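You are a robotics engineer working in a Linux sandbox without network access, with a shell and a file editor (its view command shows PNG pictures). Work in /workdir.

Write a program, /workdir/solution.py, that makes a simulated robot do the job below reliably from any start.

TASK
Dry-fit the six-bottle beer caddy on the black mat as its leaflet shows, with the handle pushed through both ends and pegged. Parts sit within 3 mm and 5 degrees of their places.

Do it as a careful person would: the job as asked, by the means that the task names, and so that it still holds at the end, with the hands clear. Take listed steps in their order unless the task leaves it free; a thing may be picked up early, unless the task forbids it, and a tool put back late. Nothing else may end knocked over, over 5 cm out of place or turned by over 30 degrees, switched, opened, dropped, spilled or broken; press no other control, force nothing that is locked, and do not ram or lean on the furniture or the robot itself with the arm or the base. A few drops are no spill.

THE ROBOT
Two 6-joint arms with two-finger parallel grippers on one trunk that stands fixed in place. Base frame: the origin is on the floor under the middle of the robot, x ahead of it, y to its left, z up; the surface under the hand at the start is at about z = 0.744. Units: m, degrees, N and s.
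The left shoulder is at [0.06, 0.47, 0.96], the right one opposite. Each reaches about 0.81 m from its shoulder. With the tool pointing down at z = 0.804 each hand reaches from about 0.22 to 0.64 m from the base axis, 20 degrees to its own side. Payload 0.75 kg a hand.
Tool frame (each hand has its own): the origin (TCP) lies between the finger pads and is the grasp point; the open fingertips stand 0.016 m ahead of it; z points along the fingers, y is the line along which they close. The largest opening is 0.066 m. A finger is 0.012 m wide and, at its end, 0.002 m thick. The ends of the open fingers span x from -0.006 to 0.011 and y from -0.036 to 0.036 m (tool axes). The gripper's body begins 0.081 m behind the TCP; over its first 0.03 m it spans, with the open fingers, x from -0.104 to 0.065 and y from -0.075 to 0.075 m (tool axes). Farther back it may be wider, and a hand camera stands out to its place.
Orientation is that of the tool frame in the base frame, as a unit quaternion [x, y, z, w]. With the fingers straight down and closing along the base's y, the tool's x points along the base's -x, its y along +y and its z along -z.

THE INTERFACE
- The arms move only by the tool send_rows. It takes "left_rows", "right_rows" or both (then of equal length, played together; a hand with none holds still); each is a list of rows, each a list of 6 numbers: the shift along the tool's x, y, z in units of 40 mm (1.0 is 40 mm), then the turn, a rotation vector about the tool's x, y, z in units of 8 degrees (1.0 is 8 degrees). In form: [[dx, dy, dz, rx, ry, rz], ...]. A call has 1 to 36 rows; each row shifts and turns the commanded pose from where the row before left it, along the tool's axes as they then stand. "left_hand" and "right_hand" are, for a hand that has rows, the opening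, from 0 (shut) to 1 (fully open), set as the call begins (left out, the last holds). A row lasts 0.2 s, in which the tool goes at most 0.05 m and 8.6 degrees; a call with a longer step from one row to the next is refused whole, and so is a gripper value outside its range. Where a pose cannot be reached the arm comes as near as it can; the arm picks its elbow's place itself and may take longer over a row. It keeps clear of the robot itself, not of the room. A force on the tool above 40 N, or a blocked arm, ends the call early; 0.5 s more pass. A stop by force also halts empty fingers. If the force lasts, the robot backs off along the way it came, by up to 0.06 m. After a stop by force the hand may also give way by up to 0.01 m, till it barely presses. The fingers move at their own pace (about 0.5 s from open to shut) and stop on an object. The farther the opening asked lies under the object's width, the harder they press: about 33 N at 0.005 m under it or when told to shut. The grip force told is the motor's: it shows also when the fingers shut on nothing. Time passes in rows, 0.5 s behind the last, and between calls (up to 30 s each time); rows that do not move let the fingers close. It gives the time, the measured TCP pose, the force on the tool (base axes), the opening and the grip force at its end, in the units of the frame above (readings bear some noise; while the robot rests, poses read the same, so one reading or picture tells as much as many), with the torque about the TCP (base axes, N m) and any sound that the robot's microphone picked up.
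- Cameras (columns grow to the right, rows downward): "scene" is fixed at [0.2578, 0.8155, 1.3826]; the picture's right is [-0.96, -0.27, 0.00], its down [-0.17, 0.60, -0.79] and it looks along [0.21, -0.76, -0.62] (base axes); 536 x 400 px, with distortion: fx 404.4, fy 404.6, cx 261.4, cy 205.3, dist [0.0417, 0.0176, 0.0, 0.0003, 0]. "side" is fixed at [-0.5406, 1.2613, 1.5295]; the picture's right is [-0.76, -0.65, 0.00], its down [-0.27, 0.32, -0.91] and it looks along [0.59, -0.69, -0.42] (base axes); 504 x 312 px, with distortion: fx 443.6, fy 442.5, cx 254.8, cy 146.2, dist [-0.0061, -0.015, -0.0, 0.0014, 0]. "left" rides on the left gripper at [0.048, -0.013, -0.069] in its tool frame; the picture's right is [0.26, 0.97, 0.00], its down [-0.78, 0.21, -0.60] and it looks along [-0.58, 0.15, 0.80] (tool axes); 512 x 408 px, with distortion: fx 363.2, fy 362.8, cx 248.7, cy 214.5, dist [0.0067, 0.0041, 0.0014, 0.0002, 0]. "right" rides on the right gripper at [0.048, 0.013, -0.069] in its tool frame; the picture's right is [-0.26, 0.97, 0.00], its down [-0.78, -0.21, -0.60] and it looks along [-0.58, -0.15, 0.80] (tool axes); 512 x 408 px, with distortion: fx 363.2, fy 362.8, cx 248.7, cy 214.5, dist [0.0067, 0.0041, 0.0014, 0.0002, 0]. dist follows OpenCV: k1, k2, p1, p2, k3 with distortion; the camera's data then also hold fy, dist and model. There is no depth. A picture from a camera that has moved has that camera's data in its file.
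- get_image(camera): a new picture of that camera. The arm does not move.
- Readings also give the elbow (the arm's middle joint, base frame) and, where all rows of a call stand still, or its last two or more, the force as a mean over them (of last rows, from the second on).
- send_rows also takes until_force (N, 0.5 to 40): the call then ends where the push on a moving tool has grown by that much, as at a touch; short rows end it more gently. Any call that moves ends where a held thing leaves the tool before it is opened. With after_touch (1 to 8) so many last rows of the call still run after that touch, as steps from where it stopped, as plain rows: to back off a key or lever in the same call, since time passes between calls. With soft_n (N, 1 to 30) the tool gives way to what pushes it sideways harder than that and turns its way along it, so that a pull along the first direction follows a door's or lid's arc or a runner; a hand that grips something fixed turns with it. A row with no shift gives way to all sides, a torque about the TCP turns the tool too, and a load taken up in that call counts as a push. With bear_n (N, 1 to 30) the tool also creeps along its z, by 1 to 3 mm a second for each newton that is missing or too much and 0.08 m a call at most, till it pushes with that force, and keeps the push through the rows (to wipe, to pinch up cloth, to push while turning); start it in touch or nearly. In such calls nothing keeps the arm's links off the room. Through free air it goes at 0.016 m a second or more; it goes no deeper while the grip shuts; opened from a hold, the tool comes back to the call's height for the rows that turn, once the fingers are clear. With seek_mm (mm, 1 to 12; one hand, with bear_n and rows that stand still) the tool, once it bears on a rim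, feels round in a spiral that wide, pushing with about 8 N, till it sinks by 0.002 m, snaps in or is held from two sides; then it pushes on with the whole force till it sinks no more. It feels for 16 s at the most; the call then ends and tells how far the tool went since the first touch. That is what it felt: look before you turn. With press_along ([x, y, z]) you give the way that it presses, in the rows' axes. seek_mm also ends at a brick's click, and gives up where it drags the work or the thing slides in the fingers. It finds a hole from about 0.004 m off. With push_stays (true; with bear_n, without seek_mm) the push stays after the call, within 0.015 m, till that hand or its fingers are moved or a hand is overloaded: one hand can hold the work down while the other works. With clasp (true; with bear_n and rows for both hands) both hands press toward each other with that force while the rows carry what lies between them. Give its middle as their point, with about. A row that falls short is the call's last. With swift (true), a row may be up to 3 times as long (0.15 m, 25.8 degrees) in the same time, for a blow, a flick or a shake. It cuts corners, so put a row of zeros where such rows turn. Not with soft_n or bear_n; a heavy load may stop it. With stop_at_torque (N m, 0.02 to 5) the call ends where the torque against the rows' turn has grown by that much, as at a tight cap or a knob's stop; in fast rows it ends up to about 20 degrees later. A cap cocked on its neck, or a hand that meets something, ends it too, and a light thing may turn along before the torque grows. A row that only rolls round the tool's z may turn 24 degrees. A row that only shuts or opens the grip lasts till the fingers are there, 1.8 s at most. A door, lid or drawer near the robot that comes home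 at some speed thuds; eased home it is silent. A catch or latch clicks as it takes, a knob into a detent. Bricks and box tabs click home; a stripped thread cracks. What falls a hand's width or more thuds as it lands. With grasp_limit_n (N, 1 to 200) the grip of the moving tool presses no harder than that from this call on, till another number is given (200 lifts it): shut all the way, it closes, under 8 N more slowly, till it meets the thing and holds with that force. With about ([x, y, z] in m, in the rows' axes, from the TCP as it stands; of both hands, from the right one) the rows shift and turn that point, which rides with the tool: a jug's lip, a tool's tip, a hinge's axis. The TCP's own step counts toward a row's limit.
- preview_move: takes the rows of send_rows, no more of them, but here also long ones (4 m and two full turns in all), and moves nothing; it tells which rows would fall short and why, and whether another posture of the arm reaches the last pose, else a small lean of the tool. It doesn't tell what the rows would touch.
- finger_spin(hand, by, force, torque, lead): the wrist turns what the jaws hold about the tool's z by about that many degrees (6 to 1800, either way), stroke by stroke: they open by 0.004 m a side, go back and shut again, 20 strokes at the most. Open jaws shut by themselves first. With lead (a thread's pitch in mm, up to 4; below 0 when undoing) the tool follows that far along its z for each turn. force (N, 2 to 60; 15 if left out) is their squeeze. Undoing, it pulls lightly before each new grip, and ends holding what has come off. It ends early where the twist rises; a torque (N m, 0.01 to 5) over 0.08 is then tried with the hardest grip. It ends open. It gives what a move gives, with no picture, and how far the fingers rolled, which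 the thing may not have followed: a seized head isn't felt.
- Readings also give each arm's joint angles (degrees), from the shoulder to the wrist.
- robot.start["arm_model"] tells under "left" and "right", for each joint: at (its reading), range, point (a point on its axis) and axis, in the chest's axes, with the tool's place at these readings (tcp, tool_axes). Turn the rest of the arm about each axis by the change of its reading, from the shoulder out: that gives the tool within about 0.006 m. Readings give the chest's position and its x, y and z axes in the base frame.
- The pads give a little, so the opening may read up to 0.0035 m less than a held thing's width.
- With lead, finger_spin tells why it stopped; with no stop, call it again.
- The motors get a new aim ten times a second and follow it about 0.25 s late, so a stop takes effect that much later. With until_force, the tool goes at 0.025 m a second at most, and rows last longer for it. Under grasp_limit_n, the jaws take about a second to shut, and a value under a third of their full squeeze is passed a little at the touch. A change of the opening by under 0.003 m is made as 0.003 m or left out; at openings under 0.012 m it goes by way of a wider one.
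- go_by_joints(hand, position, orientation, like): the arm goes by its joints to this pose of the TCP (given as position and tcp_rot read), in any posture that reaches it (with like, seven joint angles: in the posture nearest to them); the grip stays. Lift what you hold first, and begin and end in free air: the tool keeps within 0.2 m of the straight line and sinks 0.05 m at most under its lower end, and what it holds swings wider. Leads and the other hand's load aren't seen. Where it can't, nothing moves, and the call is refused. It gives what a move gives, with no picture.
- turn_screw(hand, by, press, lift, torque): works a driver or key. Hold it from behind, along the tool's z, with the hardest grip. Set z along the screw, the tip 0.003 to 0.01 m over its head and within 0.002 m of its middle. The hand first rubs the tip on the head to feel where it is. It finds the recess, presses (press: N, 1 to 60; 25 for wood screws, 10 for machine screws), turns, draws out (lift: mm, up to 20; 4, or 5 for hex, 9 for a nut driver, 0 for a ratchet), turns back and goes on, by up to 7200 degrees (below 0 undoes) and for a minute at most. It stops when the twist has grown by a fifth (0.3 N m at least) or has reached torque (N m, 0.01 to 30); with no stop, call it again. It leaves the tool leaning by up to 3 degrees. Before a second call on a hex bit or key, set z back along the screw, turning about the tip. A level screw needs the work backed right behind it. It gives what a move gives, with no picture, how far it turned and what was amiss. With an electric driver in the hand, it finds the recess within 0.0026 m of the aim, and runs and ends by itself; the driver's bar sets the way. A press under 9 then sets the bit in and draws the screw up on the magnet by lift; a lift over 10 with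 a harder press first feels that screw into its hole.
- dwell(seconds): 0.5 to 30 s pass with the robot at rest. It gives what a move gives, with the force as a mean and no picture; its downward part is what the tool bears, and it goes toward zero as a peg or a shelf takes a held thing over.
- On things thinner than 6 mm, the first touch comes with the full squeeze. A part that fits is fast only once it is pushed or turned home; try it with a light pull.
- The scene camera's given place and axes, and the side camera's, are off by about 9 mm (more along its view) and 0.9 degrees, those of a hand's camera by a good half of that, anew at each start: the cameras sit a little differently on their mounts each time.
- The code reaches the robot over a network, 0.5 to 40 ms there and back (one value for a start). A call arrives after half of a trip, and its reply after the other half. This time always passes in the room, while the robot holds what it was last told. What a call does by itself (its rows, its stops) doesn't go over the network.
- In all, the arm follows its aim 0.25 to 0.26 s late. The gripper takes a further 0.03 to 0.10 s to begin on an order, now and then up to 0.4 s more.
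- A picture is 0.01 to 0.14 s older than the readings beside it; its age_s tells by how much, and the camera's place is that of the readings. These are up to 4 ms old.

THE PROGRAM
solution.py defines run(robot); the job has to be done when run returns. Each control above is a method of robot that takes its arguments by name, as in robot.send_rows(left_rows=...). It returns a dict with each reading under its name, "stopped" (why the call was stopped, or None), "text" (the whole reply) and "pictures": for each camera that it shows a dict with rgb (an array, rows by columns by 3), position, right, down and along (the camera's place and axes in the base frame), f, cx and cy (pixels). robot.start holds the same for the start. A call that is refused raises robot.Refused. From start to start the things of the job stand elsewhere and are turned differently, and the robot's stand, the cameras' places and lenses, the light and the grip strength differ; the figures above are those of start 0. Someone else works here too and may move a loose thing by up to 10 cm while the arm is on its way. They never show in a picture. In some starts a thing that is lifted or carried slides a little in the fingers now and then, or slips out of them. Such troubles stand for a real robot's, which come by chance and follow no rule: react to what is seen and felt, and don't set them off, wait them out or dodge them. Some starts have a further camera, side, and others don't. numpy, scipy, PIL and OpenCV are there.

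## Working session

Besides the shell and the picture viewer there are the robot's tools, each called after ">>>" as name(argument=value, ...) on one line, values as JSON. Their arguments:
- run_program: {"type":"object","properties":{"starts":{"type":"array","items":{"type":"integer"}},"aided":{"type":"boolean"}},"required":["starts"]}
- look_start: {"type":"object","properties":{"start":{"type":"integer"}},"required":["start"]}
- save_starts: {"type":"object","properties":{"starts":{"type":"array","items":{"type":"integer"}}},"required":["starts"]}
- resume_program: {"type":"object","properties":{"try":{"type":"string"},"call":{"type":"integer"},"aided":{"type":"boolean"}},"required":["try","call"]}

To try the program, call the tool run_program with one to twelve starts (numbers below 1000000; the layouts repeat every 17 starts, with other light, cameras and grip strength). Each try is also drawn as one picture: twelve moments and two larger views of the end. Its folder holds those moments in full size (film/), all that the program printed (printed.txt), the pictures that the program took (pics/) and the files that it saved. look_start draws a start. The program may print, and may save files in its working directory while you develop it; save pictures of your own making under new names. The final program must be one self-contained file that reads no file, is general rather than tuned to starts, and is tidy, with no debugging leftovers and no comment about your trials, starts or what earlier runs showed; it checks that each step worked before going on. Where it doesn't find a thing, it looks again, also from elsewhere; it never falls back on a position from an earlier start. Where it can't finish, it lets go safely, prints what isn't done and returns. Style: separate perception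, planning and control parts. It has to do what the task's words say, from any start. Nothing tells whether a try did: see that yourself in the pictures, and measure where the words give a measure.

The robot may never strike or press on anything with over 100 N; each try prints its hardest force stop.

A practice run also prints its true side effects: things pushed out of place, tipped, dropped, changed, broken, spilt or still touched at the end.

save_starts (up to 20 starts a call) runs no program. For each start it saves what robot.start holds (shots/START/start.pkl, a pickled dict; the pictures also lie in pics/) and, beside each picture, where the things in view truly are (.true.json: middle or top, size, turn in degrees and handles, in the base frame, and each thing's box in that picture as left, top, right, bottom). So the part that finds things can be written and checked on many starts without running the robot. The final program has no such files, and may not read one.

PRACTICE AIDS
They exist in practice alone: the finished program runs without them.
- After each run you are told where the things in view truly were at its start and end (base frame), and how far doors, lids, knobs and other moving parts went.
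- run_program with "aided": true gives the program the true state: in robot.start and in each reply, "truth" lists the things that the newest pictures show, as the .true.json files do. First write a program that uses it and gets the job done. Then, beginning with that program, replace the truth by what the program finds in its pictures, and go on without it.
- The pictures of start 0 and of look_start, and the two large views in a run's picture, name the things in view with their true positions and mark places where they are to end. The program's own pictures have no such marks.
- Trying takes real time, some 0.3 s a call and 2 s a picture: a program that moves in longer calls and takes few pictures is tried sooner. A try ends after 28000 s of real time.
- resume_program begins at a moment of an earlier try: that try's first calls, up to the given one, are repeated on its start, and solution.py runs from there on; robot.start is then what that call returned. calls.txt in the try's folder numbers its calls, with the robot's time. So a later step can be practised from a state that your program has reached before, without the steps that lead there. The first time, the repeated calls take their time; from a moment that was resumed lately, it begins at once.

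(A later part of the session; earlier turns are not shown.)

```bash
cd /workdir && cat src/i_grip.py
```

```text
# ---------------------------------------------------------------- planning: grips and hand-overs

class Pinch:
    """Grips across one pair of a part's faces, as tool poses in the part's axes. Its twins give further ones."""

    def __init__(self, kind, axis, width, centres, cost=0.0):
        self.width, self.cost = width * MM, cost
        flips, angles = grid([0, np.pi], np.arange(0, 360, 7.5) * DEG)
        turns = np.roll(np.eye(3), axis - 1, 0) @ rz(flips) @ ry(angles)
        poses = frame(turns, np.array(centres)[:, None] * MM - turns @ PAD).reshape(-1, 4, 4)
        gripper = Linkage("left").hand(self.width + 2 * MM)
        palm = Linkage("left").palm.grown(8 * MM)
        self.poses = poses[Boxes.join([gripper, palm]).at(poses).clearance(kind.shape.boxes, MM) > 0]


def flat(xs, zs):
    return [(x, 0, z) for x in xs for z in zs]


def slat_pinches(kind):
    return [Pinch(kind, 1, 12, flat((0, 18, 55, 75, 97), (0,)) + flat((0, 18, 55, 75), (7,))),
            Pinch(kind, 1, 5.8, [(114, 0, 2), (125, 0, 9)], 0.3), Pinch(kind, 2, 26, flat((0, 50, 95), (0,)), 1)]


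PINCHES = {
    FLOOR: [Pinch(FLOOR, 0, 13.6, [(125.2, 0, -3)])],
    PANEL: [Pinch(PANEL, 1, 12, flat((0, 16, 32), (100, 130, 160)) + flat((55,), (60, 90))),
            Pinch(PANEL, 1, 12, flat((0, 14), (190,)), 0.2), Pinch(PANEL, 0, 55, flat((0,), (214,)), 2)],
    LONG: [Pinch(LONG, 1, 6, flat((0, 12, 23, 49, 62, 78, 95), (66, 50)))],
    SHORT: [Pinch(SHORT, 1, 6, flat((0, 20, 40, 57), (61, 48)))],
    PALE: slat_pinches(PALE), RED: slat_pinches(RED),
    RAIL: [Pinch(RAIL, 1, 32, flat((0, 40, 80, 105, 126.5), (0,))),
           Pinch(RAIL, 2, 11, [(x, y, 0) for x in (0, 50, 90, 125) for y in (0, 8)], 0.3)],
    HANDLE: [Pinch(HANDLE, 1, 18, flat((0, 35, 78, 108, 138), (0,))), Pinch(HANDLE, 2, 18, flat((0, 35, 78, 108, 140), (0,)))],
    PEG: [Pinch(PEG, 1, 15, flat((0,), (7, 13, 19))), Pinch(PEG, 1, 8, flat((0,), (-13,)), 1.5)]}
SPARE = 8 * MM  # how much wider than the part the fingers open, at the least


class Hold:
    """One hand's grip on a part."""

    def __init__(self, hand, grip, width, cost=0.0, fitting=None):
        self.hand, self.grip, self.width, self.cost, self.fitting = hand, grip, width, cost, fitting
        self.pose = None  # of the part when the hand takes it over from the other
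        self.twin = None  # the turn of the part's axes that the fitting takes
        self.way = None  # the part's poses from where it is free to where the hand takes it


def width_across(kind, grip):
    """How wide the part is between the fingers of a grip."""
    pinches = PINCHES[kind]
    tips = (kind.twins @ grip @ frame(place=PAD))[:, None]
    apart = [np.min(norm((tips - pinch.poses @ frame(place=PAD))[..., :3, :] * [0, 0.05, 0, 1]).sum(-1)) for pinch in pinches]
    return pinches[int(np.argmin(apart))].width


def shortfall(value, enough):
    return np.where(value < 0, np.inf, np.clip(1 - value / enough, 0, 1) ** 2)


def strain(kind, poses, grips):
    """The cost of the twist that a part's weight puts on the fingers."""
    tools = poses @ grips
    lever = poses[..., :3, :3] @ kind.centre + poses[..., :3, 3] - tools[..., :3, 3] - tools[..., :3, :3] @ PAD
    torque = np.einsum("...ji,...j->...i", tools[..., :3, :3], np.cross(lever, -kind.weight * EZ))
    return np.sum((torque / [0.04, 0.08, 0.08]) ** 2, -1)


def unsteadiness(q):
    """The straighter the elbow, the less truly the arm follows small steps."""
    return 1 / np.sin(np.maximum(q[..., 2] - 11 * DEG, 5 * DEG) / 2)


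class Planner:
    """Chooses how a part gets from where it is into its place."""

    BACK = np.array([12, 30, 55, 85]) * MM
    WAYS = np.array([ry(angle * DEG) @ -EZ for angle in (0, 30, -30, 60, -60)])

    HAND_OVER = 3.0
    GRACE = 1.0 * MM  # by how much the boxes may overlap for a grip that is already taken

    def __init__(self, world, part):
        self.world, self.part, self.kind, self.fittings = world, part, part.kind, []
        self.rng = np.random.default_rng()
        self.expected = 0.0

    @property
    def begun(self):
        return any(fitting.begun for fitting in self.fittings)

    def space(self, hand, width, others=()):
        return Space(self.world, hand, width + SPARE, ignored=[self.part], others=list(others))

    @staticmethod
    def rate(space, tools, grace=0.0, care=0.0):
        """The cost of rows of tool poses that follow each other."""
        q, clear = space.reach(tools, 12 * MM)
        return (4 * shortfall(clear + grace, 12 * MM) + 3 * shortfall(space.linkage.leeway(q).min(-1), 12 * DEG)
                + care * unsteadiness(q).mean(-1))

    def exits(self, space, tools, grips, grace=0.0):
        """For each tool pose the best straight way of the open fingers off the part, and its cost."""
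        steps = frame(place=self.WAYS[:, None] * self.BACK[:, None])
        lines = tools[:, None, None] @ steps
        costs = self.rate(space, np.concatenate([np.broadcast_to(tools[:, None, None], lines[:, :, :1].shape), lines], 2), grace)
        free = space.gripper.at(grips[:, None] @ steps[:, -1]).clearance(self.kind.shape.boxes, 25 * MM)
        costs = 0.5 * costs + 2 * shortfall(free, 25 * MM) + 0.3 * (1 + self.WAYS[:, 2])
        best = np.argmin(costs, 1)
        return lines[np.arange(len(best)), best], costs[np.arange(len(best)), best]

    def options(self, hand, poses, fitting=None):
        """The cost of each twin of each grip, for a part that goes through the poses to where it rests."""
        out = []
        for pinch in PINCHES[self.kind]:
            space, grips = self.space(hand, pinch.width), self.kind.twins[:, None] @ pinch.poses
            costs = pinch.cost + strain(self.kind, poses[-1], grips) + (fitting.charge(grips) if fitting else 0)
            costs[space.linkage.leeway(space.linkage.joints(poses[-1] @ grips)) < 0] = np.inf
            good = np.isfinite(costs)
            costs[good] += np.where(space.reach((poses[-1] @ grips[good])[:, None], MM)[1] > 0, 0, np.inf)
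            good = np.isfinite(costs)
            costs[good] += self.rate(space, poses @ grips[good][:, None], care=fitting.care if fitting else 0)
            good = np.isfinite(costs) & (costs <= costs.min(0) + 0.3)
            costs[good] += self.exits(space, poses[-1] @ grips[good], grips[good])[1]
            out.append(np.where(good, costs, np.inf))
        return np.hstack(out)

    def lift(self):
        """The part's poses from where it is free of its neighbours down to where it rests."""
        poses = moved(self.part.pose, np.arange(0.025, 0.3, 0.015)[:, None] * EZ)
        others = Boxes.join([body.boxes for body in self.world.present() if body is not self.part])
        free = self.kind.shape.boxes.at(poses).clearance(others, 15 * MM) >= 15 * MM
        return np.array([*poses[np.argmax(free)::-2], self.part.pose])

    def holds(self, hand, costs, fitting=None):
        """The grips that have a finite cost, each with its best twin, by their number."""
        pinches = [(pinch, pose) for pinch in PINCHES[self.kind] for pose in pinch.poses]
        twins = np.argmin(costs, 0)
        return {k: Hold(hand, self.kind.twins[twin] @ pinches[k][1], pinches[k][0].width, costs[twin, k], fitting)
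                for k, twin in enumerate(twins) if np.isfinite(costs[twin, k])}

    def best_holds(self, hand, ways):
        """For each grip, the hold in the best of some ways, each of which is the part's poses and a fitting or None."""
        found = {}
        for poses, fitting in ways:
            for k, hold in self.holds(hand, self.options(hand, poses, fitting), fitting).items():
                if k not in found or hold.cost < found[k].cost:
                    found[k], hold.way = hold, poses
        return found

    def first_holds(self, hand):
        """The holds that can take the part up, or back out of a fitting in which it has stuck."""
        begun = [(fitting.way_to(self.part.pose @ twin), inv(twin)) for fitting in self.fittings for twin in self.kind.twins[:4]]
        ways = [poses @ back for (poses, distance), back in begun if distance < 1]
        return self.best_holds(hand, [(poses, None) for poses in ways or [self.lift()]])

    def last_holds(self, hand):
        return self.best_holds(hand, [(fitting.outline(), fitting) for fitting in self.fittings])

    def present_cost(self, fittings, twins, grace):
        """The least cost of fitting the part as it is held, and the fitting and the twin of the part that have it."""
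        hand, grips = self.part.parent, twins @ inv(self.part.value)
        space, best = self.space(hand, width_across(self.kind, grips[0])), (np.inf, None, None)
        for fitting in fittings:
            poses = fitting.outline()
            costs = (fitting.charge(grips) + strain(self.kind, poses[-1], grips) + self.exits(space, poses[-1] @ grips, grips, grace)[1]
                     + self.rate(space, poses @ grips[:, None], grace, fitting.care))
            best = min(best, (costs.min(), fitting, twins[np.argmin(costs)]), key=lambda each: each[0])
        return best

    def present_hold(self, twins):
        grip = inv(self.part.value)
        hold = Hold(self.part.parent, grip, width_across(self.kind, grip))
        hold.cost, hold.fitting, hold.twin = self.present_cost(self.fittings, twins, self.GRACE)
        return hold

    def few(self, holds, count):
        """Some good holds, of differing sorts."""
        return sorted(holds, key=lambda hold: hold.cost + self.rng.exponential(1.5))[:count]

    def pairs(self, givers, takers):
        """Pairs of holds that leave each other room, with their cost, the cheapest first."""
        found = []
        for taker in takers:
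            grips = self.kind.twins[self.rng.permutation(len(self.kind.twins))[:6]] @ taker.grip
            fingers = taker.hand.linkage.hand(taker.width + 2 * SPARE).at(grips)
            for giver in givers:
                room = fingers.clearance(giver.hand.linkage.hand(giver.width + SPARE).at(giver.grip), 30 * MM)
                costs = giver.cost + taker.cost + 3 * shortfall(room - 3 * MM, 27 * MM)
                found += [(cost, giver, Hold(taker.hand, grip, taker.width, taker.cost, taker.fitting))
                          for cost, grip in zip(costs, grips) if np.isfinite(cost)]
        return sorted(found, key=lambda pair: pair[0])

    def meeting(self, giver, taker):
        """The cost and the part's pose for handing it from one hold to the other."""
        count = 1500
        turns = np.vstack([rz(self.rng.uniform(-np.pi, np.pi, count)) @ rx(self.rng.normal(0, 0.1, count)),
                           Rotation.random(count, self.rng).as_matrix()])
        middle = (giver.grip[:3, 3] + taker.grip[:3, 3]) / 2
        places = self.rng.uniform([0.3, -0.1, 0.93], [0.48, 0.1, 1.15], (len(turns), 3))
        poses = frame(turns, places - turns @ middle)
        ready = taker.grip @ shift(z=-self.BACK[-1])
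        qs = [hold.hand.linkage.joints(poses @ grip) for hold, grip in ((giver, giver.grip), (taker, taker.grip), (taker, ready))]
        costs = (2 * shortfall(np.min([giver.hand.linkage.leeway(q) for q in qs], 0) - 4 * DEG, 25 * DEG)
                 + 0.5 * (strain(self.kind, poses, giver.grip) + strain(self.kind, poses, taker.grip))
                 + 0.05 * np.sum((qs[0] - giver.hand.q) ** 2, 1) + 0.05 * np.sum(qs[1][:, 3:] ** 2, 1))
        for k in np.argsort(costs)[:8]:
            if np.isfinite(costs[k]):
                arms = [Space.arm_of(hold.hand, q[k], hold.width + SPARE, 0) for hold, q in zip((giver, taker), qs)]
                loaded = Space(self.world, giver.hand, load=(self.part, inv(giver.grip)), others=[taker.hand.linkage.links(qs[1][k])])
                taking = self.space(taker.hand, taker.width, [giver.hand.linkage.links(qs[0][k])])
                if min(loaded.clearance(qs[0][k], 0.04), taking.clearance(qs[1][k], 0.04)) >= 0.04:
                    ways = [self.exits(self.space(hold.hand, hold.width, [arm]), (poses[k] @ hold.grip)[None], hold.grip[None])[1][0]
                            for hold, arm in zip((giver, taker), arms[::-1])]
                    if np.isfinite(sum(ways)):
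                        return costs[k] + sum(ways) / 2, poses[k]
        return np.inf, None

    def hand_over(self, pairs, tries=12):
        """The cheapest of the first pairs that can meet: its cost and its two holds."""
        best = (np.inf, [])
        for number, (cost, giver, taker) in enumerate(pairs[:8 * tries]):
            if cost + self.HAND_OVER > best[0] or (number >= tries and best[1]):
                break
            more, taker.pose = self.meeting(giver, taker)
            best = min(best, (cost + more + self.HAND_OVER, [giver, taker]), key=lambda plan: plan[0])
        return best

    def plans_in_place(self):
        """For a part that is already in a joint: its present hold, or else those of the idle hands."""
        self.part.relabel(misfit(self.world, self.part, self.fittings[0].place)[1])
        if isinstance(self.part.parent, Hand):
            holds = [self.present_hold(np.eye(4)[None])]
        else:
            holds = [hold for hand in self.world.idle() for hold in self.last_holds(hand).values()]
        return [(hold.cost, [hold]) for hold in holds]

    def plans_afresh(self):
        hands = self.world.hands.values()
        if isinstance(self.part.parent, Hand):
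            present = self.present_hold(self.kind.twins)
            plans = [(present.cost, [present])]
            if present.cost < self.expected + 3:
                return plans
            firsts = {hand: {-1: Hold(hand, present.grip, present.width)} if hand is present.hand else {} for hand in hands}
        else:
            firsts, plans = {hand: self.first_holds(hand) for hand in hands}, []
        lasts = {hand: self.last_holds(hand) for hand in hands}
        for hand in hands:
            plans += [(first.cost + lasts[hand][k].cost, [first]) for k, first in firsts[hand].items() if k in lasts[hand]]
        for hand in hands:
            other = self.world.other(hand)
            least = sum(min((hold.cost for hold in holds.values()), default=np.inf) for holds in (firsts[hand], lasts[other]))
            if least + self.HAND_OVER < min((cost for cost, _ in plans), default=np.inf):
                plans.append(self.hand_over(self.pairs(self.few(firsts[hand].values(), 10), self.few(lasts[other].values(), 14))))
        if not any(np.isfinite(cost) for cost, _ in plans):
            plans = [self.by_way_of(self.world.other(hand), firsts[hand], lasts[hand]) for hand in hands]
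        self.expected = min((hold.cost for each in lasts.values() for hold in each.values()), default=0)
        return plans

    def plan(self, fittings):
        """The holds through which the part passes; the last one fits it. If it is held, the first is the present one."""
        self.fittings = fittings
        plans = self.plans_in_place() if self.begun else self.plans_afresh()
        cost, holds = min(plans, key=lambda plan: plan[0], default=(np.inf, []))
        if not np.isfinite(cost):
            raise NoWay(f"no way was found to bring the {self.kind.name} into its place")
        return holds

    def resting_place(self):
        """A pose in which the hand can set the part down, rather flat, clear of everything else."""
        hand, shape, count = self.part.parent, self.kind.shape, 4000
        sides = np.array([rx(k * 90 * DEG) for k in range(4)] + [ry(90 * DEG), ry(-90 * DEG)])
        heights = -np.min(sides[:, 2] @ shape.edges[:, 0].T, 1)
        tall = np.abs(sides[:, 2]) @ (shape.high - shape.low)
        side = self.rng.integers(len(sides), size=count)
        places = np.c_[self.rng.uniform([-0.27, -0.4], [0.1, 0.5], (count, 2)), heights[side] + self.rng.choice([1, 5, 13, 23], count) * MM]
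        poses = self.world.bench.pose @ frame(rz(self.rng.integers(8, size=count) * 45 * DEG) @ sides[side], places)
        space = Space(self.world, hand, hand.opening + SPARE, (self.part, self.part.value))
        lines = np.array([moved(poses, up * EZ) for up in (0.06, 0.03, 0)]).swapaxes(0, 1) @ inv(self.part.value)
        good = np.flatnonzero(space.reach(lines, MM)[1] > 0)
        if not len(good):
            raise NoWay(f"there is no room to put the {self.kind.name} down")
        costs = places[:, 2] - heights[side] + tall[side] + 0.02 * norm(poses[:, :3, 3] - self.part.pose[:3, 3])
        return poses[good[np.argmin(costs[good])]]

    def by_way_of(self, helper, firsts, lasts):
        """A plan in which one hand changes its grip while the helper holds the part."""
        costs = np.hstack([pinch.cost + strain(self.kind, np.eye(4), pinch.poses) for pinch in PINCHES[self.kind]])
        middles = self.few(self.holds(helper, costs[None]).values(), 60)
        onward = [(middle, self.hand_over(self.pairs([middle], self.few(lasts.values(), 4)), 1)[0]) for middle in middles[:30] if lasts]
        takers = [Hold(helper, middle.grip, middle.width, cost) for middle, cost in onward if np.isfinite(cost)]
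        return self.hand_over(self.pairs(self.few(firsts.values(), 6), takers))
```

```bash
cd /workdir && cat src/k_drive.py && sed -n '/^class Sighting/,$p' src/e_track.py
```

```text
# ---------------------------------------------------------------- control: moving the soft arms

class Lead:
    """How far each joint's command has to run ahead of the joint, learnt as the arm moves.

    Its terms: friction against the joint's way, sag under the arm's weight and under the load, a bias, and a local rest."""

    LOCAL = np.array([0.05, 0.15, 0.15, 0.12, 0.12, 0.1]) * DEG
    NOISE = np.array([0.06, 0.12, 0.15, 0.08, 0.15, 0.08]) * DEG

    def __init__(self, linkage):
        self.linkage = linkage
        self.value = np.array([[0.15, 0, 0, 0], [0.81, -0.1, -0.25, -0.27], [0.4, -0.05, -0.3, -0.09],
                               [0.13, -0.69, -1.5, 0], [0.12, -0.25, -1, -0.1], [0.1, 0, -1.5, 0]]) * DEG
        doubt = np.array([[0.07, 0, 0, 0.08], [0.2, 0.04, 0.15, 0.2], [0.15, 0.06, 0.2, 0.2],
                          [0.07, 0.3, 1, 0.15], [0.07, 0.25, 0.7, 0.15], [0.07, 0, 1, 0.15]]) * DEG
        self.value = np.c_[self.value, np.zeros(6)]
        self.cov = np.array([np.diag(np.square(row)) for row in np.c_[doubt, self.LOCAL]])
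        self.way, self.q = np.zeros(6), np.zeros(6)
        self.load = (0.0, np.zeros(3))  # its weight, and its centre in the tool's axes

    def kept(self, q):
        return np.exp(-norm(q - self.q) / 0.7)

    def terms(self, q, way):
        centre = apply(self.linkage.tool(q), self.load[1])
        load = -self.load[0] * np.r_[EZ, np.cross(centre, EZ)] @ self.linkage.screws(q)
        return np.c_[way, self.linkage.loads(q), load, np.ones(6), np.full(6, self.kept(q))]

    def at(self, q, way):
        return np.sum(self.terms(q, way) * self.value, 1)

    def learn(self, q, way, lead, joints):
        kept, self.q = self.kept(q), q
        self.value[:, -1] *= kept
        self.cov[:, -1] *= kept
        self.cov[:, :, -1] *= kept
        self.cov[:, -1, -1] += (1 - kept ** 2) * self.LOCAL ** 2
        for j, terms in zip(np.flatnonzero(joints), self.terms(q, way)[joints]):
            gain = self.cov[j] @ terms / (terms @ self.cov[j] @ terms + self.NOISE[j] ** 2)
            self.value[j] += gain * np.clip(lead[j] - terms @ self.value[j], -0.7 * DEG, 0.7 * DEG)
            self.cov[j] -= np.outer(gain, terms @ self.cov[j])

    def insist(self, lags):
        """Joints that have stuck get more lead."""
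        self.value[:, -1] += np.clip(0.7 * lags, -0.3 * DEG, 0.3 * DEG)


class Drive:
    """Moves one arm so that its tool truly gets to where it is sent."""

    def __init__(self, robot, world, hand):
        self.robot, self.world, self.hand, self.linkage = robot, world, hand, hand.linkage
        self.lead = Lead(hand.linkage)
        self.aim = self.linkage.tool(hand.parent.read)
        self.shut = False
        self.drift = np.inf  # how many calls ago the commanded pose was set outright

    def sync(self):
        """Sets the commanded pose outright, since rows only tell changes to it."""
        read = self.hand.parent.read
        if np.isinf(self.drift):
            self.lead.way = np.zeros(6)
            self.aim = self.linkage.tool(read + self.lead.at(read, self.lead.way))
        with suppress(self.robot.Refused):
            reply = self.robot.go_by_joints(hand=self.hand.name, position=self.aim[:3, 3].tolist(),
                                            orientation=Rotation.from_matrix(self.aim[:3, :3]).as_quat().tolist(),
                                            like=np.insert(read / DEG, 2, 0).tolist())
            self.world.follow(reply)
            self.drift = np.inf if reply["stopped"] else 0

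    def send(self, aims, opening=None, **options):
        """Plays rows through commanded poses."""
        rows = []
        for aim in aims:
            step = gap(self.aim, aim)
            count = int(max(norm(step[:3]) / 0.049, norm(step[3:]) / (8.5 * DEG))) + 1
            for k in range(count):
                pose = blend(self.aim, aim, 1 / (count - k))
                rows.append((gap(self.aim, pose) / spread(40, 8)).tolist())
                self.aim = pose
        if opening is not None:
            self.shut = opening == 0
            options[self.hand.name + "_hand"] = float(np.clip(opening / FULL_OPEN, 0, 1))
        for first in range(0, len(rows), 36):
            reply = self.robot.send_rows(**{self.hand.name + "_rows": rows[first:first + 36]}, **options)
            self.world.follow(reply)
            self.drift += 1
            if reply["stopped"]:
                self.drift = np.inf
                self.sync()
            for hand in self.world.hands.values():
                part = self.world.held(hand)
                if part and hand.opening < EMPTY:
                    self.world.lose(part)
                    raise Trouble(f"the {part.kind.name} slipped out of the {hand.name} hand")
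            if reply["stopped"]:
                raise Trouble(f"the {self.hand.name} arm was stopped: {reply['stopped']}")

    def play(self, path, opening=None, free=True):
        """Leads the joints through true angles, one set for each row."""
        part = self.world.held(self.hand)
        self.lead.load = (part.kind.weight, apply(part.value, part.kind.centre)) if part and part.kind is not FLOOR else (0.0, np.zeros(3))
        begin = last = self.hand.parent.read
        command, way, aims = self.linkage.joints(self.aim), self.lead.way, []
        travelled = np.zeros(6)
        for q in path:
            read = self.hand.reading_for(q)
            moving = np.abs(read - last) > np.where(np.sign(read - last) == way, 0.02, 0.06) * DEG
            turned = moving & (np.sign(read - last) != way)
            travelled = np.where(turned, 0, travelled) + np.abs(read - last) * moving
            way, last = np.where(moving, np.sign(read - last), way), np.where(moving, read, last)
            command = np.where(moving, read + self.lead.at(read, way), command)
            aims.append(self.linkage.tool(command))
        self.lead.way = way
        self.send(aims, opening)
        read = self.hand.parent.read
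        if free and np.isfinite(self.drift):
            asked, stuck = travelled > 0.04 * DEG, np.abs(read - begin) < 0.04 * DEG
            self.lead.learn(read, way, command - read, asked & ~stuck)
            self.lead.insist(np.where(asked & stuck, last - read, 0))

    def travel(self, space, corners, opening=None):
        """Goes through free air along a route."""
        if np.isinf(self.drift) or (self.drift > (30 if space.load else 5) and space.clearance(self.hand.q) >= 0.6 * space.SAFE):
            self.sync()
        self.play(space.paced(corners), opening)

    def glide(self, poses, pace=8 * MM, opening=None, free=True):
        """Goes in straight lines through tool poses, by so much in each row."""
        line, last = [], self.hand.pose
        for pose in poses:
            step = gap(last, pose)
            count = int(max(norm(step[:3]), norm(step[3:]) * 0.2) / pace) + 1
            line += [blend(last, pose, (k + 1) / count) for k in range(count)]
            last = pose
        self.play(self.linkage.joints(np.array(line + line[-1:])), opening, free)

    def settle(self, pose, at, tolerance, tries=4):
        """Trims the tool to a pose, within a tolerance at the pose 'at'. Shoulder and elbow turn back only if they must."""
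        for left in range(tries, -1, -1):
            miss = gap(np.eye(4), inv(at) @ pose @ inv(self.hand.pose) @ at) / tolerance
            if norm((miss * tolerance)[:3]) > (14 if left else 9) * MM:
                self.drift = np.inf
                raise Trouble(f"the {self.hand.name} hand is not where it was sent")
            if np.abs(miss).max() < 1 or not left:
                return
            rows = adjoint(inv(at)) @ self.linkage.screws(self.hand.q) / tolerance[:, None]
            choices = []
            for stiff in ((), (1,), (2,), (1, 2)):
                ease = np.where(np.isin(np.arange(6), stiff), 1e-4, 0.7) * DEG
                step = np.linalg.solve(rows.T @ rows + np.diag(ease ** -2), rows.T @ miss)
                back = (step * self.lead.way < -0.01 * DEG)[1:3]
                choices.append((np.abs(rows @ step - miss).max() + 0.6 * back.sum(), step))
            self.play([self.linkage.joints(self.hand.pose) + min(choices, key=lambda choice: choice[0])[1]] * 2)

    def grip(self, opening):
        self.send([self.aim], opening)

    def clasp(self, squeeze):
        self.send([self.aim], 0, grasp_limit_n=squeeze)
        if squeeze < FULL_SQUEEZE:  # the fingers shut more slowly
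            self.send([self.aim] * 5)
class Sighting:
    """One picture, set against what the world is believed to be."""

    def __init__(self, world, name, picture):
        self.world, self.belief, self.picture, self.name = world, world.belief, picture, name
        self.camera = world.cameras[name]
        self.rng = np.random.default_rng(0)
        self.play = {body: self.belief.cov[body.slot, body.slot].copy() for body in world.bodies}
        self.evidence, self.refound = {}, []

    def solids(self):
        """What can be seen: (frame, shape, pose) of the bodies and the fingers, and the boxes of the arms."""
        solids = [(body, body.shape, body.pose) for body in self.world.present()]
        screens = [PEEPHOLE.at(body.pose) for body in self.world.present() if body.kind is PANEL]
        for hand in self.world.hands.values():
            solids += [(hand, shape, pose) for shape, pose in hand.fingers()]
            if hand is not self.camera.parent:
                screens.append(hand.boxes())
            else:
                screens += [roots.at(hand.pose @ shift(y=side * hand.opening / 2)) for side, roots in FINGER_ROOTS.items()]
        return solids, Boxes.join(screens)

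    def stretches(self, frames, firm=None, spacing=12, margin=3):
        """The visible edges of some frames, with how each error moves their pixels.

        Firm edges are those that the body's own play leaves in place; firm=None takes all."""
        lens, picture, eye = self.camera.lens, self.picture, self.camera.pose
        picture.set_lens(lens.value)
        solids, screens = self.solids()
        wanted = [k for k, solid in enumerate(solids) if solid[0] in frames]
        seen = Stretches(picture, eye, [solid[1:] for solid in solids], wanted, screens, spacing, margin)
        pull = picture.flow(local(eye, seen.point)) @ eye[:3, :3].T
        pull = np.concatenate([pull, np.cross(seen.point[:, None], pull)], 2)
        flow, own = np.zeros((len(pull), 2, len(self.belief.cov))), self.camera.motion()
        still, axis = np.ones(len(pull), bool), np.ones((len(pull), 4))
        for k in np.unique(seen.owner):
            body, mine = solids[k][0], seen.owner == k
            flow[mine] = pull[mine] @ (body.motion() - own)
            rows = np.einsum("ni,nij->nj", seen.normal[mine], pull[mine]) @ adjoint(body.pose)
            axis[mine, 1:] = unit(rows[:, :3]) ** 2
            if body in self.play and body.root is not body:
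                still[mine] = np.sum(rows @ self.play[body] * rows, 1) < 2.0 ** 2
        flow[:, :, lens.slot] = np.dstack([seen.pixel - picture.centre, np.tile(np.eye(2), (len(pull), 1, 1))])
        seen.add(flow=flow, rows=np.einsum("ni,nij->nj", seen.normal, flow), firm=still, axis=axis,
                 plainness=np.array([solid[1].plainness for solid in solids])[seen.owner],
                 edge=seen.edge + 1000 * seen.owner, owner=np.array([frames.index(solids[k][0]) for k in seen.owner], int))
        if firm is not None:
            seen.keep(still == firm)
        return seen

    def worth(self, seen, trust=1.0):
        """The weight of each stretch: those of one edge share its bias."""
        trust = trust * np.minimum(seen.length / 10, 1) * np.where(seen.crowded(), 0.15, 1)
        _, edge = np.unique(seen.edge, return_inverse=True)
        scale = self.picture.focal[0] / norm(seen.point - self.camera.pose[:3, 3])
        bias = (0.3 if self.name in HANDS else 1.5) ** 2 + (0.2 * MM * scale) ** 2
        return trust / (0.4 ** 2 + bias * np.bincount(edge, trust)[edge] / 2)

    def search(self, frames, firm, start, blur):
        """The correction that lays the edges best on those of the picture; None if there is no need to search."""
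        seen = self.stretches(frames, None if firm else firm, spacing=20, margin=-25 if blur > 3 else 0)
        seen.keep(self.rng.permutation(len(seen))[:260])
        leading = seen.firm | (not firm)
        if leading.sum() < 2:
            return None
        used = np.flatnonzero(np.any(seen.flow != 0, (0, 1)))
        values, vectors = np.linalg.eigh(self.belief.cov[np.ix_(used, used)])
        whiten = vectors[:, values > 1e-14] / np.sqrt(values[values > 1e-14])
        root = self.belief.cov[:, used] @ whiten
        moves, across = seen.flow.reshape(-1, len(root)) @ root, seen.rows[leading] @ root
        squares, modes = np.linalg.eigh(2 * across.T @ across / len(across))
        count = min(np.sum(squares > 1.0), 7)
        if count == 0:
            return None
        sizes, modes = np.sqrt(squares[-count:]), modes.T[-count:]
        now, moves = modes @ whiten.T @ start[used], (modes @ moves.T).astype(np.float32)
        layers = self.picture.edges.layers(seen.normal)
        weights, pixels = (seen.length / np.where(leading, 20, 30)).astype(np.float32), seen.pixel.astype(np.float32)

        def score(steps):
            shifted = pixels + (steps.astype(np.float32) @ moves).reshape(len(steps), -1, 2)
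            return self.picture.edges.near(shifted, layers, blur) @ weights - 0.15 * np.sum((steps + now) ** 2, 1)

        width = np.ones(count) * 1.3 if blur > 3 else np.minimum(1.2, 3 / sizes)
        number = int(np.clip(150 * np.prod(np.maximum(width * sizes / blur, 1)), 600, 20000))
        steps = self.rng.normal(size=(number, count)) * width * self.rng.uniform(0.3, 1.2, (number, 1))
        for jitter in (1.2, 0.8, 0.5, 0.3):
            best = steps[np.argsort(-score(steps))[:50]]
            noise = self.rng.normal(size=(1000, count)) * np.minimum(jitter * blur / sizes, 0.4)
            steps = np.vstack([best, np.repeat(best, 20, 0) + noise])
        return start + root @ (steps[np.argmax(score(steps))] @ modes)

    def solve(self, seen, start, sigma):
        """The correction that fits the stretches to the steps that lie about sigma from them."""
        likely = seen.strength * np.exp(-0.5 * ((seen.offset - seen.moved[:, None]) / sigma) ** 2)
        total = likely.sum(1)
        misses = np.sum(likely * seen.offset, 1) / np.maximum(total, 1e-9)
        seen.add(weight=self.worth(seen, total / (total + 0.08)) / max(sigma, 1) ** 2)
        used, _, gain = self.belief.gain(seen.rows, seen.weight)
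        step = gain @ (seen.rows[:, used].T @ (seen.weight * (misses + seen.rows @ start)))
        seen.add(moved=seen.rows @ (step - start))
        return step

    def probe(self, frames, firm=None):
        """The stretches, with the colour steps that lie across them."""
        seen = self.stretches(frames, firm)
        offset, strength = self.picture.steps(seen.pixel, seen.normal, seen.length, 8)
        seen.add(offset=offset, strength=strength, moved=np.zeros(len(seen)))
        return seen

    @staticmethod
    def weigh(seen, count):
        """The evidence for each of the frames."""
        near = np.abs(seen.offset - seen.moved[:, None])
        hit = np.max(seen.strength * np.exp(-0.5 * (near / 1.0) ** 2), 1, initial=0)
        chance = np.sum(seen.strength * ((near > 2.5) & (near < 8)), 1) * 0.2
        amounts = [seen.axis.T * seen.length * (seen.owner == k) for k in range(count)]
        return [Evidence(amount @ seen.plainness, amount @ (hit - chance)) for amount in amounts]

    def lay(self, frames, firm=None):
        """Fits the frames' edges to the picture, and keeps the result as far as the picture bears it out."""
        saved, step = self.belief.save(), np.zeros(len(self.belief.cov))

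        def move_to(new):
            self.belief.restore(saved)
            self.belief.correct(new)
            return new

        searched = False
        for blur in (4, 2.5):
            found = self.search(frames, firm, step, blur)
            if found is not None:
                step, searched = move_to(found), True
        for sigmas in ((2.5, 2, 1.5), (1.5, 1.1, 0.9)):
            seen, start = self.probe(frames, firm), step
            if len(seen) < 2:
                move_to(0 * step)
                return False
            for sigma in sigmas:
                step = self.solve(seen, start, sigma)
            move_to(step)
        for k, evidence in enumerate(self.weigh(seen, len(frames))):
            doubted = evidence.margin < (np.array([10, 5, 5, 5]) if searched and len(frames) == 1 else -3)
            seen.keep((seen.owner != k) | np.all(seen.axis[:, doubted] < 0.3, 1))
        if len(seen) < 2 or sum(self.weigh(seen, len(frames)), Evidence()).margin[0] < (10 if searched else 0):
            move_to(0 * step)
            return False
        move_to(self.solve(seen, start, 0.8))
        self.belief.cov = self.belief.narrowed(seen.rows, seen.weight)
        return True

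    def absorb(self):
        """Takes the picture in. While it matches poorly, other ways to lay the edges are tried."""
        saved, tries = self.belief.save(), []
        for _ in range(3):
            self.belief.restore(saved)
            self.lay_all()
            total = self.total(self.evidence)
            tries.append((total.margin[0], self.belief.save()))
            if total.support[0] > (0.4 if self.name in HANDS else 0.3):
                return
        self.belief.restore(max(tries, key=lambda each: each[0])[1])
        self.assess()

    def lay_all(self):
        """Lays the edges that stand firmly together, and the loose ones body by body, the plainest first."""
        bodies = self.world.present()
        seen = self.stretches(bodies, spacing=25, margin=-10)
        firm, loose = (np.bincount(seen.owner, seen.length * mask, len(bodies)) for mask in (seen.firm, ~seen.firm))
        groups = [(amount / 2, [body], False) for body, amount in zip(bodies, loose)]
        for root in {body.root: None for body in bodies}:
            family = [k for k, body in enumerate(bodies) if (body.root is root and firm[k] > 0) or body.parent is root]
            groups.append((firm[family].sum(), [bodies[k] for k in family], True))
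        for amount, frames, still in sorted(groups, key=lambda group: -group[0]):
            if amount > 10:
                self.lay(frames, still)
        self.assess()

    def assess(self):
        bodies = self.world.present()
        self.evidence = dict(zip(bodies, self.weigh(self.probe(bodies), len(bodies))))
        to_bench = inv(self.world.bench.pose)
        carried = [body.boxes.grown(1.5 * MM) for body in bodies if isinstance(body.parent, Hand)]
        self.eye, self.screens = to_bench @ self.camera.pose, Boxes.join([self.arms(), *carried]).at(to_bench)

    def arms(self):
        fingers = [shape.boxes.at(pose) for hand in self.world.hands.values() for shape, pose in hand.fingers()]
        return Boxes.join([self.solids()[1], *fingers]).grown(1.5 * MM)

    def total(self, bodies):
        return sum((self.evidence[body] for body in bodies), Evidence())

    def regain(self, body):
        """Looks near its last place for a body that is not there, and for what is fitted to it."""
        frames = self.world.family(body)
        saved, before, overall = self.belief.save(), self.total(frames), self.total(self.evidence)
        body.disturb(*body.play())
        if self.lay(frames) and (body.place is not None or body.parent is not self.world.bench or self.world.overlap(body) < 4 * MM):
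            self.assess()
            after = self.total(frames)
            gain = min(after.margin[0] - max(before.margin[0], 0), self.total(self.evidence).margin[0] - overall.margin[0])
            if after.support[0] > (0.27 if after.votes[1] > 2 else 0.35) and not after.against and gain > 15:
                self.refound.append(body)
                return True
        self.belief.restore(saved)
        self.assess()
        return False

    def slide(self, body):
        """Shifts a long part along its length if the picture shows that it ends elsewhere."""
        clue = Clue(self.picture, self.camera.pose, self.arms(), [each for each in self.world.present() if each is not body])
        shifts = np.arange(-100, 101, 2) * MM
        steps = frame(place=np.outer(shifts, EX))
        scores = clue.score(Marks(body.shape.edges, body.shape.soft, 1200), body.pose @ steps, 2.5)
        if body.parent is not self.world.bench or body.value[2, 3] > 0.15:  # only what lies about can have gone far
            scores = scores - 100 * (shifts / (40 * MM)) ** 2
        if scores.max() < max(scores[49:52].max(), 0) + 25:
            return
        saved, before = self.belief.save(), self.evidence[body]
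        body.value = body.value @ steps[np.argmax(scores)]
        body.disturb(spread((5, 0.5, 0.5), 0.3))
        self.lay([body])
        self.assess()
        after = self.evidence[body]
        if after.support[0] > 0.3 and after.votes[:2].sum() > before.votes[:2].sum() + 1 and not after.against:
            self.refound.append(body)
        else:
            self.belief.restore(saved)
            self.assess()

    def roll(self, handle):
        """Turns the handle about its length if the picture shows its bores on the other two faces."""
        before, quarter = self.evidence[handle].found[0], frame(rx(90 * DEG))
        handle.relabel(quarter)
        self.assess()
        if self.evidence[handle].found[0] < before + 15:
            handle.relabel(inv(quarter))
            self.assess()

    def regain_parts(self, recent):
        free = [part for part in self.evidence if part.kind and (part.place is None or part.kind in (PANEL, PEG) or part is recent)]
        for part in sorted(free, key=lambda each: self.evidence[each].margin[0]):
            if self.evidence[part].against:
                self.regain(part)
        return self.total(self.evidence).margin[0]

    def review(self, recent=None):
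        """Looks again for the parts that can shift, or for the whole caddy, if the picture speaks against them."""
        caddy, saved = self.total(self.world.family(self.world.floor)), self.belief.save()
        margin = self.regain_parts(recent)
        if caddy.margin[0] < 0.08 * caddy.amount[0] - 10:
            unmoved = self.belief.save()
            self.belief.restore(saved)
            self.assess()
            if not self.regain(self.world.floor) or self.regain_parts(recent) < margin + 30:
                self.belief.restore(unmoved)
                self.assess()
        for body in self.evidence:
            if body.may_slide and (body is recent or body.place is not None):
                self.slide(body)
                if body.kind is HANDLE and body.place is None:
                    self.roll(body)
        for body, evidence in self.evidence.items():
            body.trust = np.full(2, 0.5) if body in self.refound else np.clip(body.trust + evidence.votes[:2], -1, 3)
```

```bash
cd /workdir && sed -n '1,/^class Sighting/p' src/e_track.py && cat dev/k.sh dev/lg.sh dev/ck.py && W=220 dev/lg.sh 029_start111 222 270 | head -90
```

```text
# ---------------------------------------------------------------- perception: matching edges

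class Evidence:
    """How much edge (pixels) of a body a picture should show, and which share of it is there beyond chance.

    Both are given for all edges, and then for those that tell the body's place along each of its axes."""

    def __init__(self, amount=np.zeros(4), found=np.zeros(4)):
        self.amount, self.found = amount, found
        self.support = found / np.maximum(amount, 1e-6)

    def __add__(self, other):
        return Evidence(self.amount + other.amount, self.found + other.found)

    @property
    def margin(self):
        return self.found - 0.25 * self.amount

    @property
    def votes(self):
        """What it adds to the trust in the body."""
        return np.r_[self.margin[0] / 30, (self.found[1:] - 0.15 * self.amount[1:]) / 10]

    @property
    def against(self):
        return self.votes.min() < -0.4


class Sighting:
#!/bin/bash
# k.sh run [from] [to] : key lines of the log
W=${W:-150} /workdir/dev/lg.sh $1 $2 $3 | grep -v "TEXT ..stops so far[^,]*, the hardest at [0-9]* N.. None\|glide TROUBLE\|send TROUBLE" | grep "TROUBLE\| fit \|remainder\|adopt\|take [a-z]\|seek\|CHECK\|TEXT\|regain.*True\|END" | sed "s/remainder ->/rem/; s/fitting /f/; s/ of [0-9.]* astray/ a/; s/^ *\([0-9]*\) *[0-9]* */\1 /"
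#!/bin/bash
# lg.sh run [from] [to] : condensed log
f=$(ls -d /workdir/runs/$1*/ | head -1)log.txt
awk -v a=${2:-0} -v b=${3:-99999} '$1>=a && $1<=b' $f | sed 's/ lead \[[^]]*\]//; s/np.True_/T/; s/np.False_/F/; s/array//g; s/  */ /g' | cut -c1-${W:-190}
exec(open('/workdir/dev/lib.py').read())
class U(pickle.Unpickler):
    def persistent_load(s,k):
        if isinstance(k,dict): return Picture(dict(k,rgb=cv2.imdecode(np.frombuffer(k['rgb'],np.uint8),1)))
        return None if k=='rec' else eval(k,globals())
    def find_class(s,m,n):
        if n.split('.')[0] in globals() and not m.startswith(('numpy','scipy')): return eval(n,globals())
        return super().find_class(m,n)
def ck(run,call): return U(open('/workdir/runs/%s/ck/%d.pkl'%(run,call),'rb')).load()
def st(run,call): return U(open('/workdir/runs/%s/st/%04d.pkl'%(run,call),'rb')).load()
def sp(v): return (np.asarray(v)/spread(1,1)).round(1)
 222 275 grip -> right F [18. 14. -6.] w 28.2
 223 276 look -> left floor0 948/0.42 end_panel0 754/0.56 end_panel1 1063/0.46 long_divider0 461/0.55 red_slat0 153/0.57 red_slat1 71/0.62 top_rail0 783/0.66 top_rail1 793/0.69
 224 276 grip -> right F [21. 20. -6.] w 34.2
 225 276 glide -> right err [ 0.8 1. -1.7] 0.1 F [17. 17. -4.] w 34.2
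 226 278 look -> left floor0 948/0.50 end_panel0 755/0.60 end_panel1 1064/0.45 long_divider0 709/0.57 red_slat0 153/0.56 red_slat1 71/0.65 top_rail0 783/0.67 top_rail1 794/0.69
 226 278 fit -> (([-0.1, 0.3, -0.1, 0.3, 0.2, 0.1]), 'floor', ([ 0.2, -1.7, -0.2, -0.2, -0.1, -3.7]))
 226 278 adopt -> ('long_divider0', T, ([-0.1, 0.3, -0.1, 0.3, 0.2, 0.1]))
 226 278 CHECKPOINT 5 short divider 226
 226 278 inspect pale_slat1 trust [0.9 3. ]
 226 278 best -> left promise 0.76
 227 279 travel -> 2 corners q[36. 23. 94. -1. 71. 66.] left err [ 1.6 -1.6 2. ] 0.7 F [ 0. 1. -8.] w 65.6
 228 280 look -> left red_slat0 260/0.69 red_slat1 590/0.65 pale_slat0 1155/0.71 pale_slat1 1235/0.74 pale_slat2 1069/0.69 pale_slat3 837/0.69 peg1 120/0.74
 228 280 inspect -> trust [3. 3.]
 228 281 plan -> [('right', 0.0)]
 228 281 take short_divider0 right c[-40. 0. 61.] tilt 60 head -1 q[ 49. 32. 122. -114. 46. 153.] cost 0.0
 229 282 travel -> 4 corners q[ 60. 20. 133. -101. 50. 149.] right err [-1.5 -0.7 -0.4] 0.3 F [0. 2. 4.] w 66.0
 230 283 look -> right floor0 147/0.59 end_panel0 635/0.44 short_divider0 465/0.63 short_divider1 620/0.64
 231 284 glide -> right err [-0.7 -0.9 -1.8] 0.5 F [-6. -6. 6.] w 34.0
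 232 285 look -> right floor0 268/0.70 end_panel0 186/0.52 short_divider0 661/0.55 short_divider1 182/0.78
 233 285 glide -> right err [-0.8 1. -0.4] 0.4 F [-5. -7. 5.] w 34.0
 233 285 settle [-0.8 -1. 0.5 0.4 -0.2 0.1]
 235 285 settle -> [-0.1 0.7 -1. -0.3 -0.1 -0.2]
 236 286 take -> [-0. -0. 1. 0. 0. 0.]
 237 286 TEXT ['stopped in row 6 (right hand): the held thing left the tool; the commanded pose is now the measured one'] stopped in row 6 (right hand): the held thing left the tool; the commanded pose is now the measure
 238 287 send TROUBLE the short divider slipped out of the right hand
 238 287 glide TROUBLE the short divider slipped out of the right hand
 238 287 recover 
 239 287 grip -> right F [-2. -3. -1.] w 8.0
 239 287 seek short_divider0
 240 288 look -> scene floor0 172/0.38 end_panel0 183/0.48 end_panel1 360/0.38 red_slat0 199/0.31 red_slat1 367/0.46 pale_slat0 368/0.43 pale_slat1 378/0.45 pale_slat2 390/0.46 pale_slat3 402/0.46 top_rail1 230/0.50 hand
 241 289 look -> side floor0 157/0.20 end_panel0 372/0.43 end_panel1 162/0.47 short_divider1 247/0.59 top_rail0 140/0.40 top_rail1 120/0.45
 241 291 best -> [727. 548. 777.] x[-0.81 0.21 0.55] z[0.56 0. 0.83] score 88 wit 0 [(80, 203), (0, 0)]
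 241 291 inspect short_divider0 trust [0. 0.]
 241 291 best -> left promise 3.17
 242 292 travel -> 2 corners q[ 5. 40. 72. -11. 55. 48.] left err [-2.5 -0.5 -6. ] 0.9 F [-16. 1. 2.] w 65.6
 243 293 look -> left 
 243 293 inspect -> trust [0. 0.]
 243 296 best -> [649. 432. 778.] x[-0.82 -0.09 0.56] z[ 0.57 -0.14 0.81] score 166 wit 0 [(-27, 169), (0, 0), (156, 675)]
 243 296 inspect short_divider0 trust [0. 0.]
 243 297 best -> left promise 1.03
 244 298 travel -> 2 corners q[16. 47. 49. -2. 74. 90.] left err [-1.9 -2.5 -6.7] 0.7 F [-22. 7. -2.] w 65.6
 245 299 look -> left pale_slat1 318/0.62 pale_slat2 364/0.59 pale_slat3 233/0.58 peg1 207/0.68
 245 299 inspect -> trust [0. 0.]
 245 302 best -> [717. 611. 751.] x[ 0.15 -0.98 -0.13] z[ 0.48 -0.04 0.88] score 103 wit 1 [(25, 71), (0, 0), (51, 209), (18, 118)]
 245 302 inspect short_divider0 trust [0. 0.]
 245 303 best -> left promise 2.87
 246 304 travel -> 2 corners q[-4. 52. 44. 3. 60. 89.] left err [-1.7 2.8 -3. ] 0.6 F [-24. -1. 1.] w 65.6
 247 305 look -> left 
 247 305 inspect -> trust [0. 0.]
 247 310 best -> [789. 610. 760.] x[-1. -0.01 -0.01] z[ 0.01 -0.97 -0.24] score 319 wit 1 [(11, 80), (0, 0), (38, 395), (13, 265), (240, 713)]
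 247 310 inspect short_divider0 trust [0. 0.]
 247 310 best -> left promise 3.36
 248 311 travel -> 3 corners q[ 3. 40. 77. -14. 34. 25.] left err [-3.6 -0.3 -6.2] 0.9 F [20. -1. -5.] w 65.6
 249 312 look -> left 
 249 312 inspect -> trust [0. 0.]
 249 318 best -> [789. 609. 763.] x[-1. 0. -0.01] z[-0. -0.96 -0.29] score 390 wit 1 [(11, 80), (0, 0), (47, 391), (17, 258), (247, 710), (43, 414)]
 249 318 inspect short_divider0 trust [0. 0.]
 249 318 best -> left promise 3.39
 250 320 travel -> 3 corners q[ -2. 47. 61. -60. 42. -101.] left err [-2.9 -0.2 -8.6] 0.8 F [-1. 1. 4.] w 65.6
 251 321 look -> left 
 251 321 inspect -> trust [0. 0.]
 251 328 best -> [789. 609. 763.] x[-1. 0.01 -0.01] z[-0. -0.96 -0.29] score 376 wit 1 [(11, 80), (0, 0), (44, 389), (17, 262), (241, 711), (41, 416), (-19, 372)]
 251 328 inspect short_divider0 trust [0. 0.]
 251 328 best TROUBLE there is no place to look from
 251 328 best TROUBLE there is no place to look from
 251 328 inspect TROUBLE the short divider cannot be looked at
 251 328 seek TROUBLE the short divider cannot be looked at
 251 328 seek short_divider0
 252 330 look -> scene floor0 100/0.38 end_panel0 489/0.52 end_panel1 505/0.46 long_divider0 106/0.56 short_divider1 68/0.43 pale_slat2 82/0.49 pale_slat3 317/0.44 top_rail0 90/0.45 top_rail1 91/0.36
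 253 330 look -> side floor0 168/0.18! end_panel0 385/0.39 end_panel1 173/0.51 short_divider1 247/0.58 top_rail0 161/0.45 top_rail1 120/0.41
 253 333 best -> [543. 164. 997.] x[-0.41 0.7 0.58] z[-0.29 0.51 -0.81] score 49 wit 0 [(46, 188), (-1, 7)]
 253 333 inspect short_divider0 trust [0. 0.]
 253 333 best -> left promise 0.73
 256 336 travel -> 3 corners q[ 25. 35. 42. 15. 80. 155.] left err [-0. 0.2 3.9] 0.4 F [-1. 1. -6.] w 65.6
 257 337 look -> left floor0 654/0.54 end_panel0 251/0.44 end_panel1 1400/0.53 long_divider0 302/0.48 red_slat0 679/0.65 red_slat1 621/0.72 pale_slat0 629/0.67 pale_slat1 625/0.69 pale_slat2 554/0.70 pale_slat3 478/0.70 
 257 337 inspect -> trust [0. 0.]
 257 340 best -> [510. 178. 844.] x[-0.83 0.02 0.56] z[-0.56 -0.04 -0.83] score 138 wit 1 [(-1, 7), (0, 0), (127, 307)]
 257 340 inspect short_divider0 trust [0. 0.]
 257 341 best -> left promise 0.53
 259 344 travel -> 3 corners q[ 25. 39. 73. 11. 61. -122.] left err [-0.3 -0.4 -1.6] 0.2 F [ 1. -0. 4.] w 65.6
 260 345 look -> left floor0 865/0.69 end_panel1 975/0.52 red_slat0 1011/0.68 red_slat1 544/0.59 pale_slat0 318/0.73 top_rail0 401/0.58 top_rail1 639/0.57 handle0 317/0.75
 260 345 inspect -> trust [0. 0.]
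 260 348 best -> [325. 94. 781.] x[-0.22 -0.97 -0.12] z[ 0.82 -0.25 0.51] score 207 wit 1 [(-3, 18), (0, 0), (-8, 61), (193, 482)]
 260 348 inspect short_divider0 trust [0. 0.]
 260 349 best -> left promise 0.53
 261 351 travel -> 4 corners q[ 65. 30. 92. -30. 59. -95.] left err [ 0.1 -1.8 2. ] 0.2 F [ 7. -15. -4.] w 65.6
 262 352 look -> left red_slat0 410/0.66 top_rail0 793/0.64 top_rail1 724/0.77 handle0 375/0.69
 262 352 inspect -> trust [0. 0.]
 262 356 best -> [443. 1. 748.] x[ 0.01 -1. 0.01] z[-1. -0.01 -0.03] score 109 wit 0 [(-2, 15), (0, 2), (14, 63), (10, 65), (63, 598)]
 262 356 inspect short_divider0 trust [0. 0.]
```

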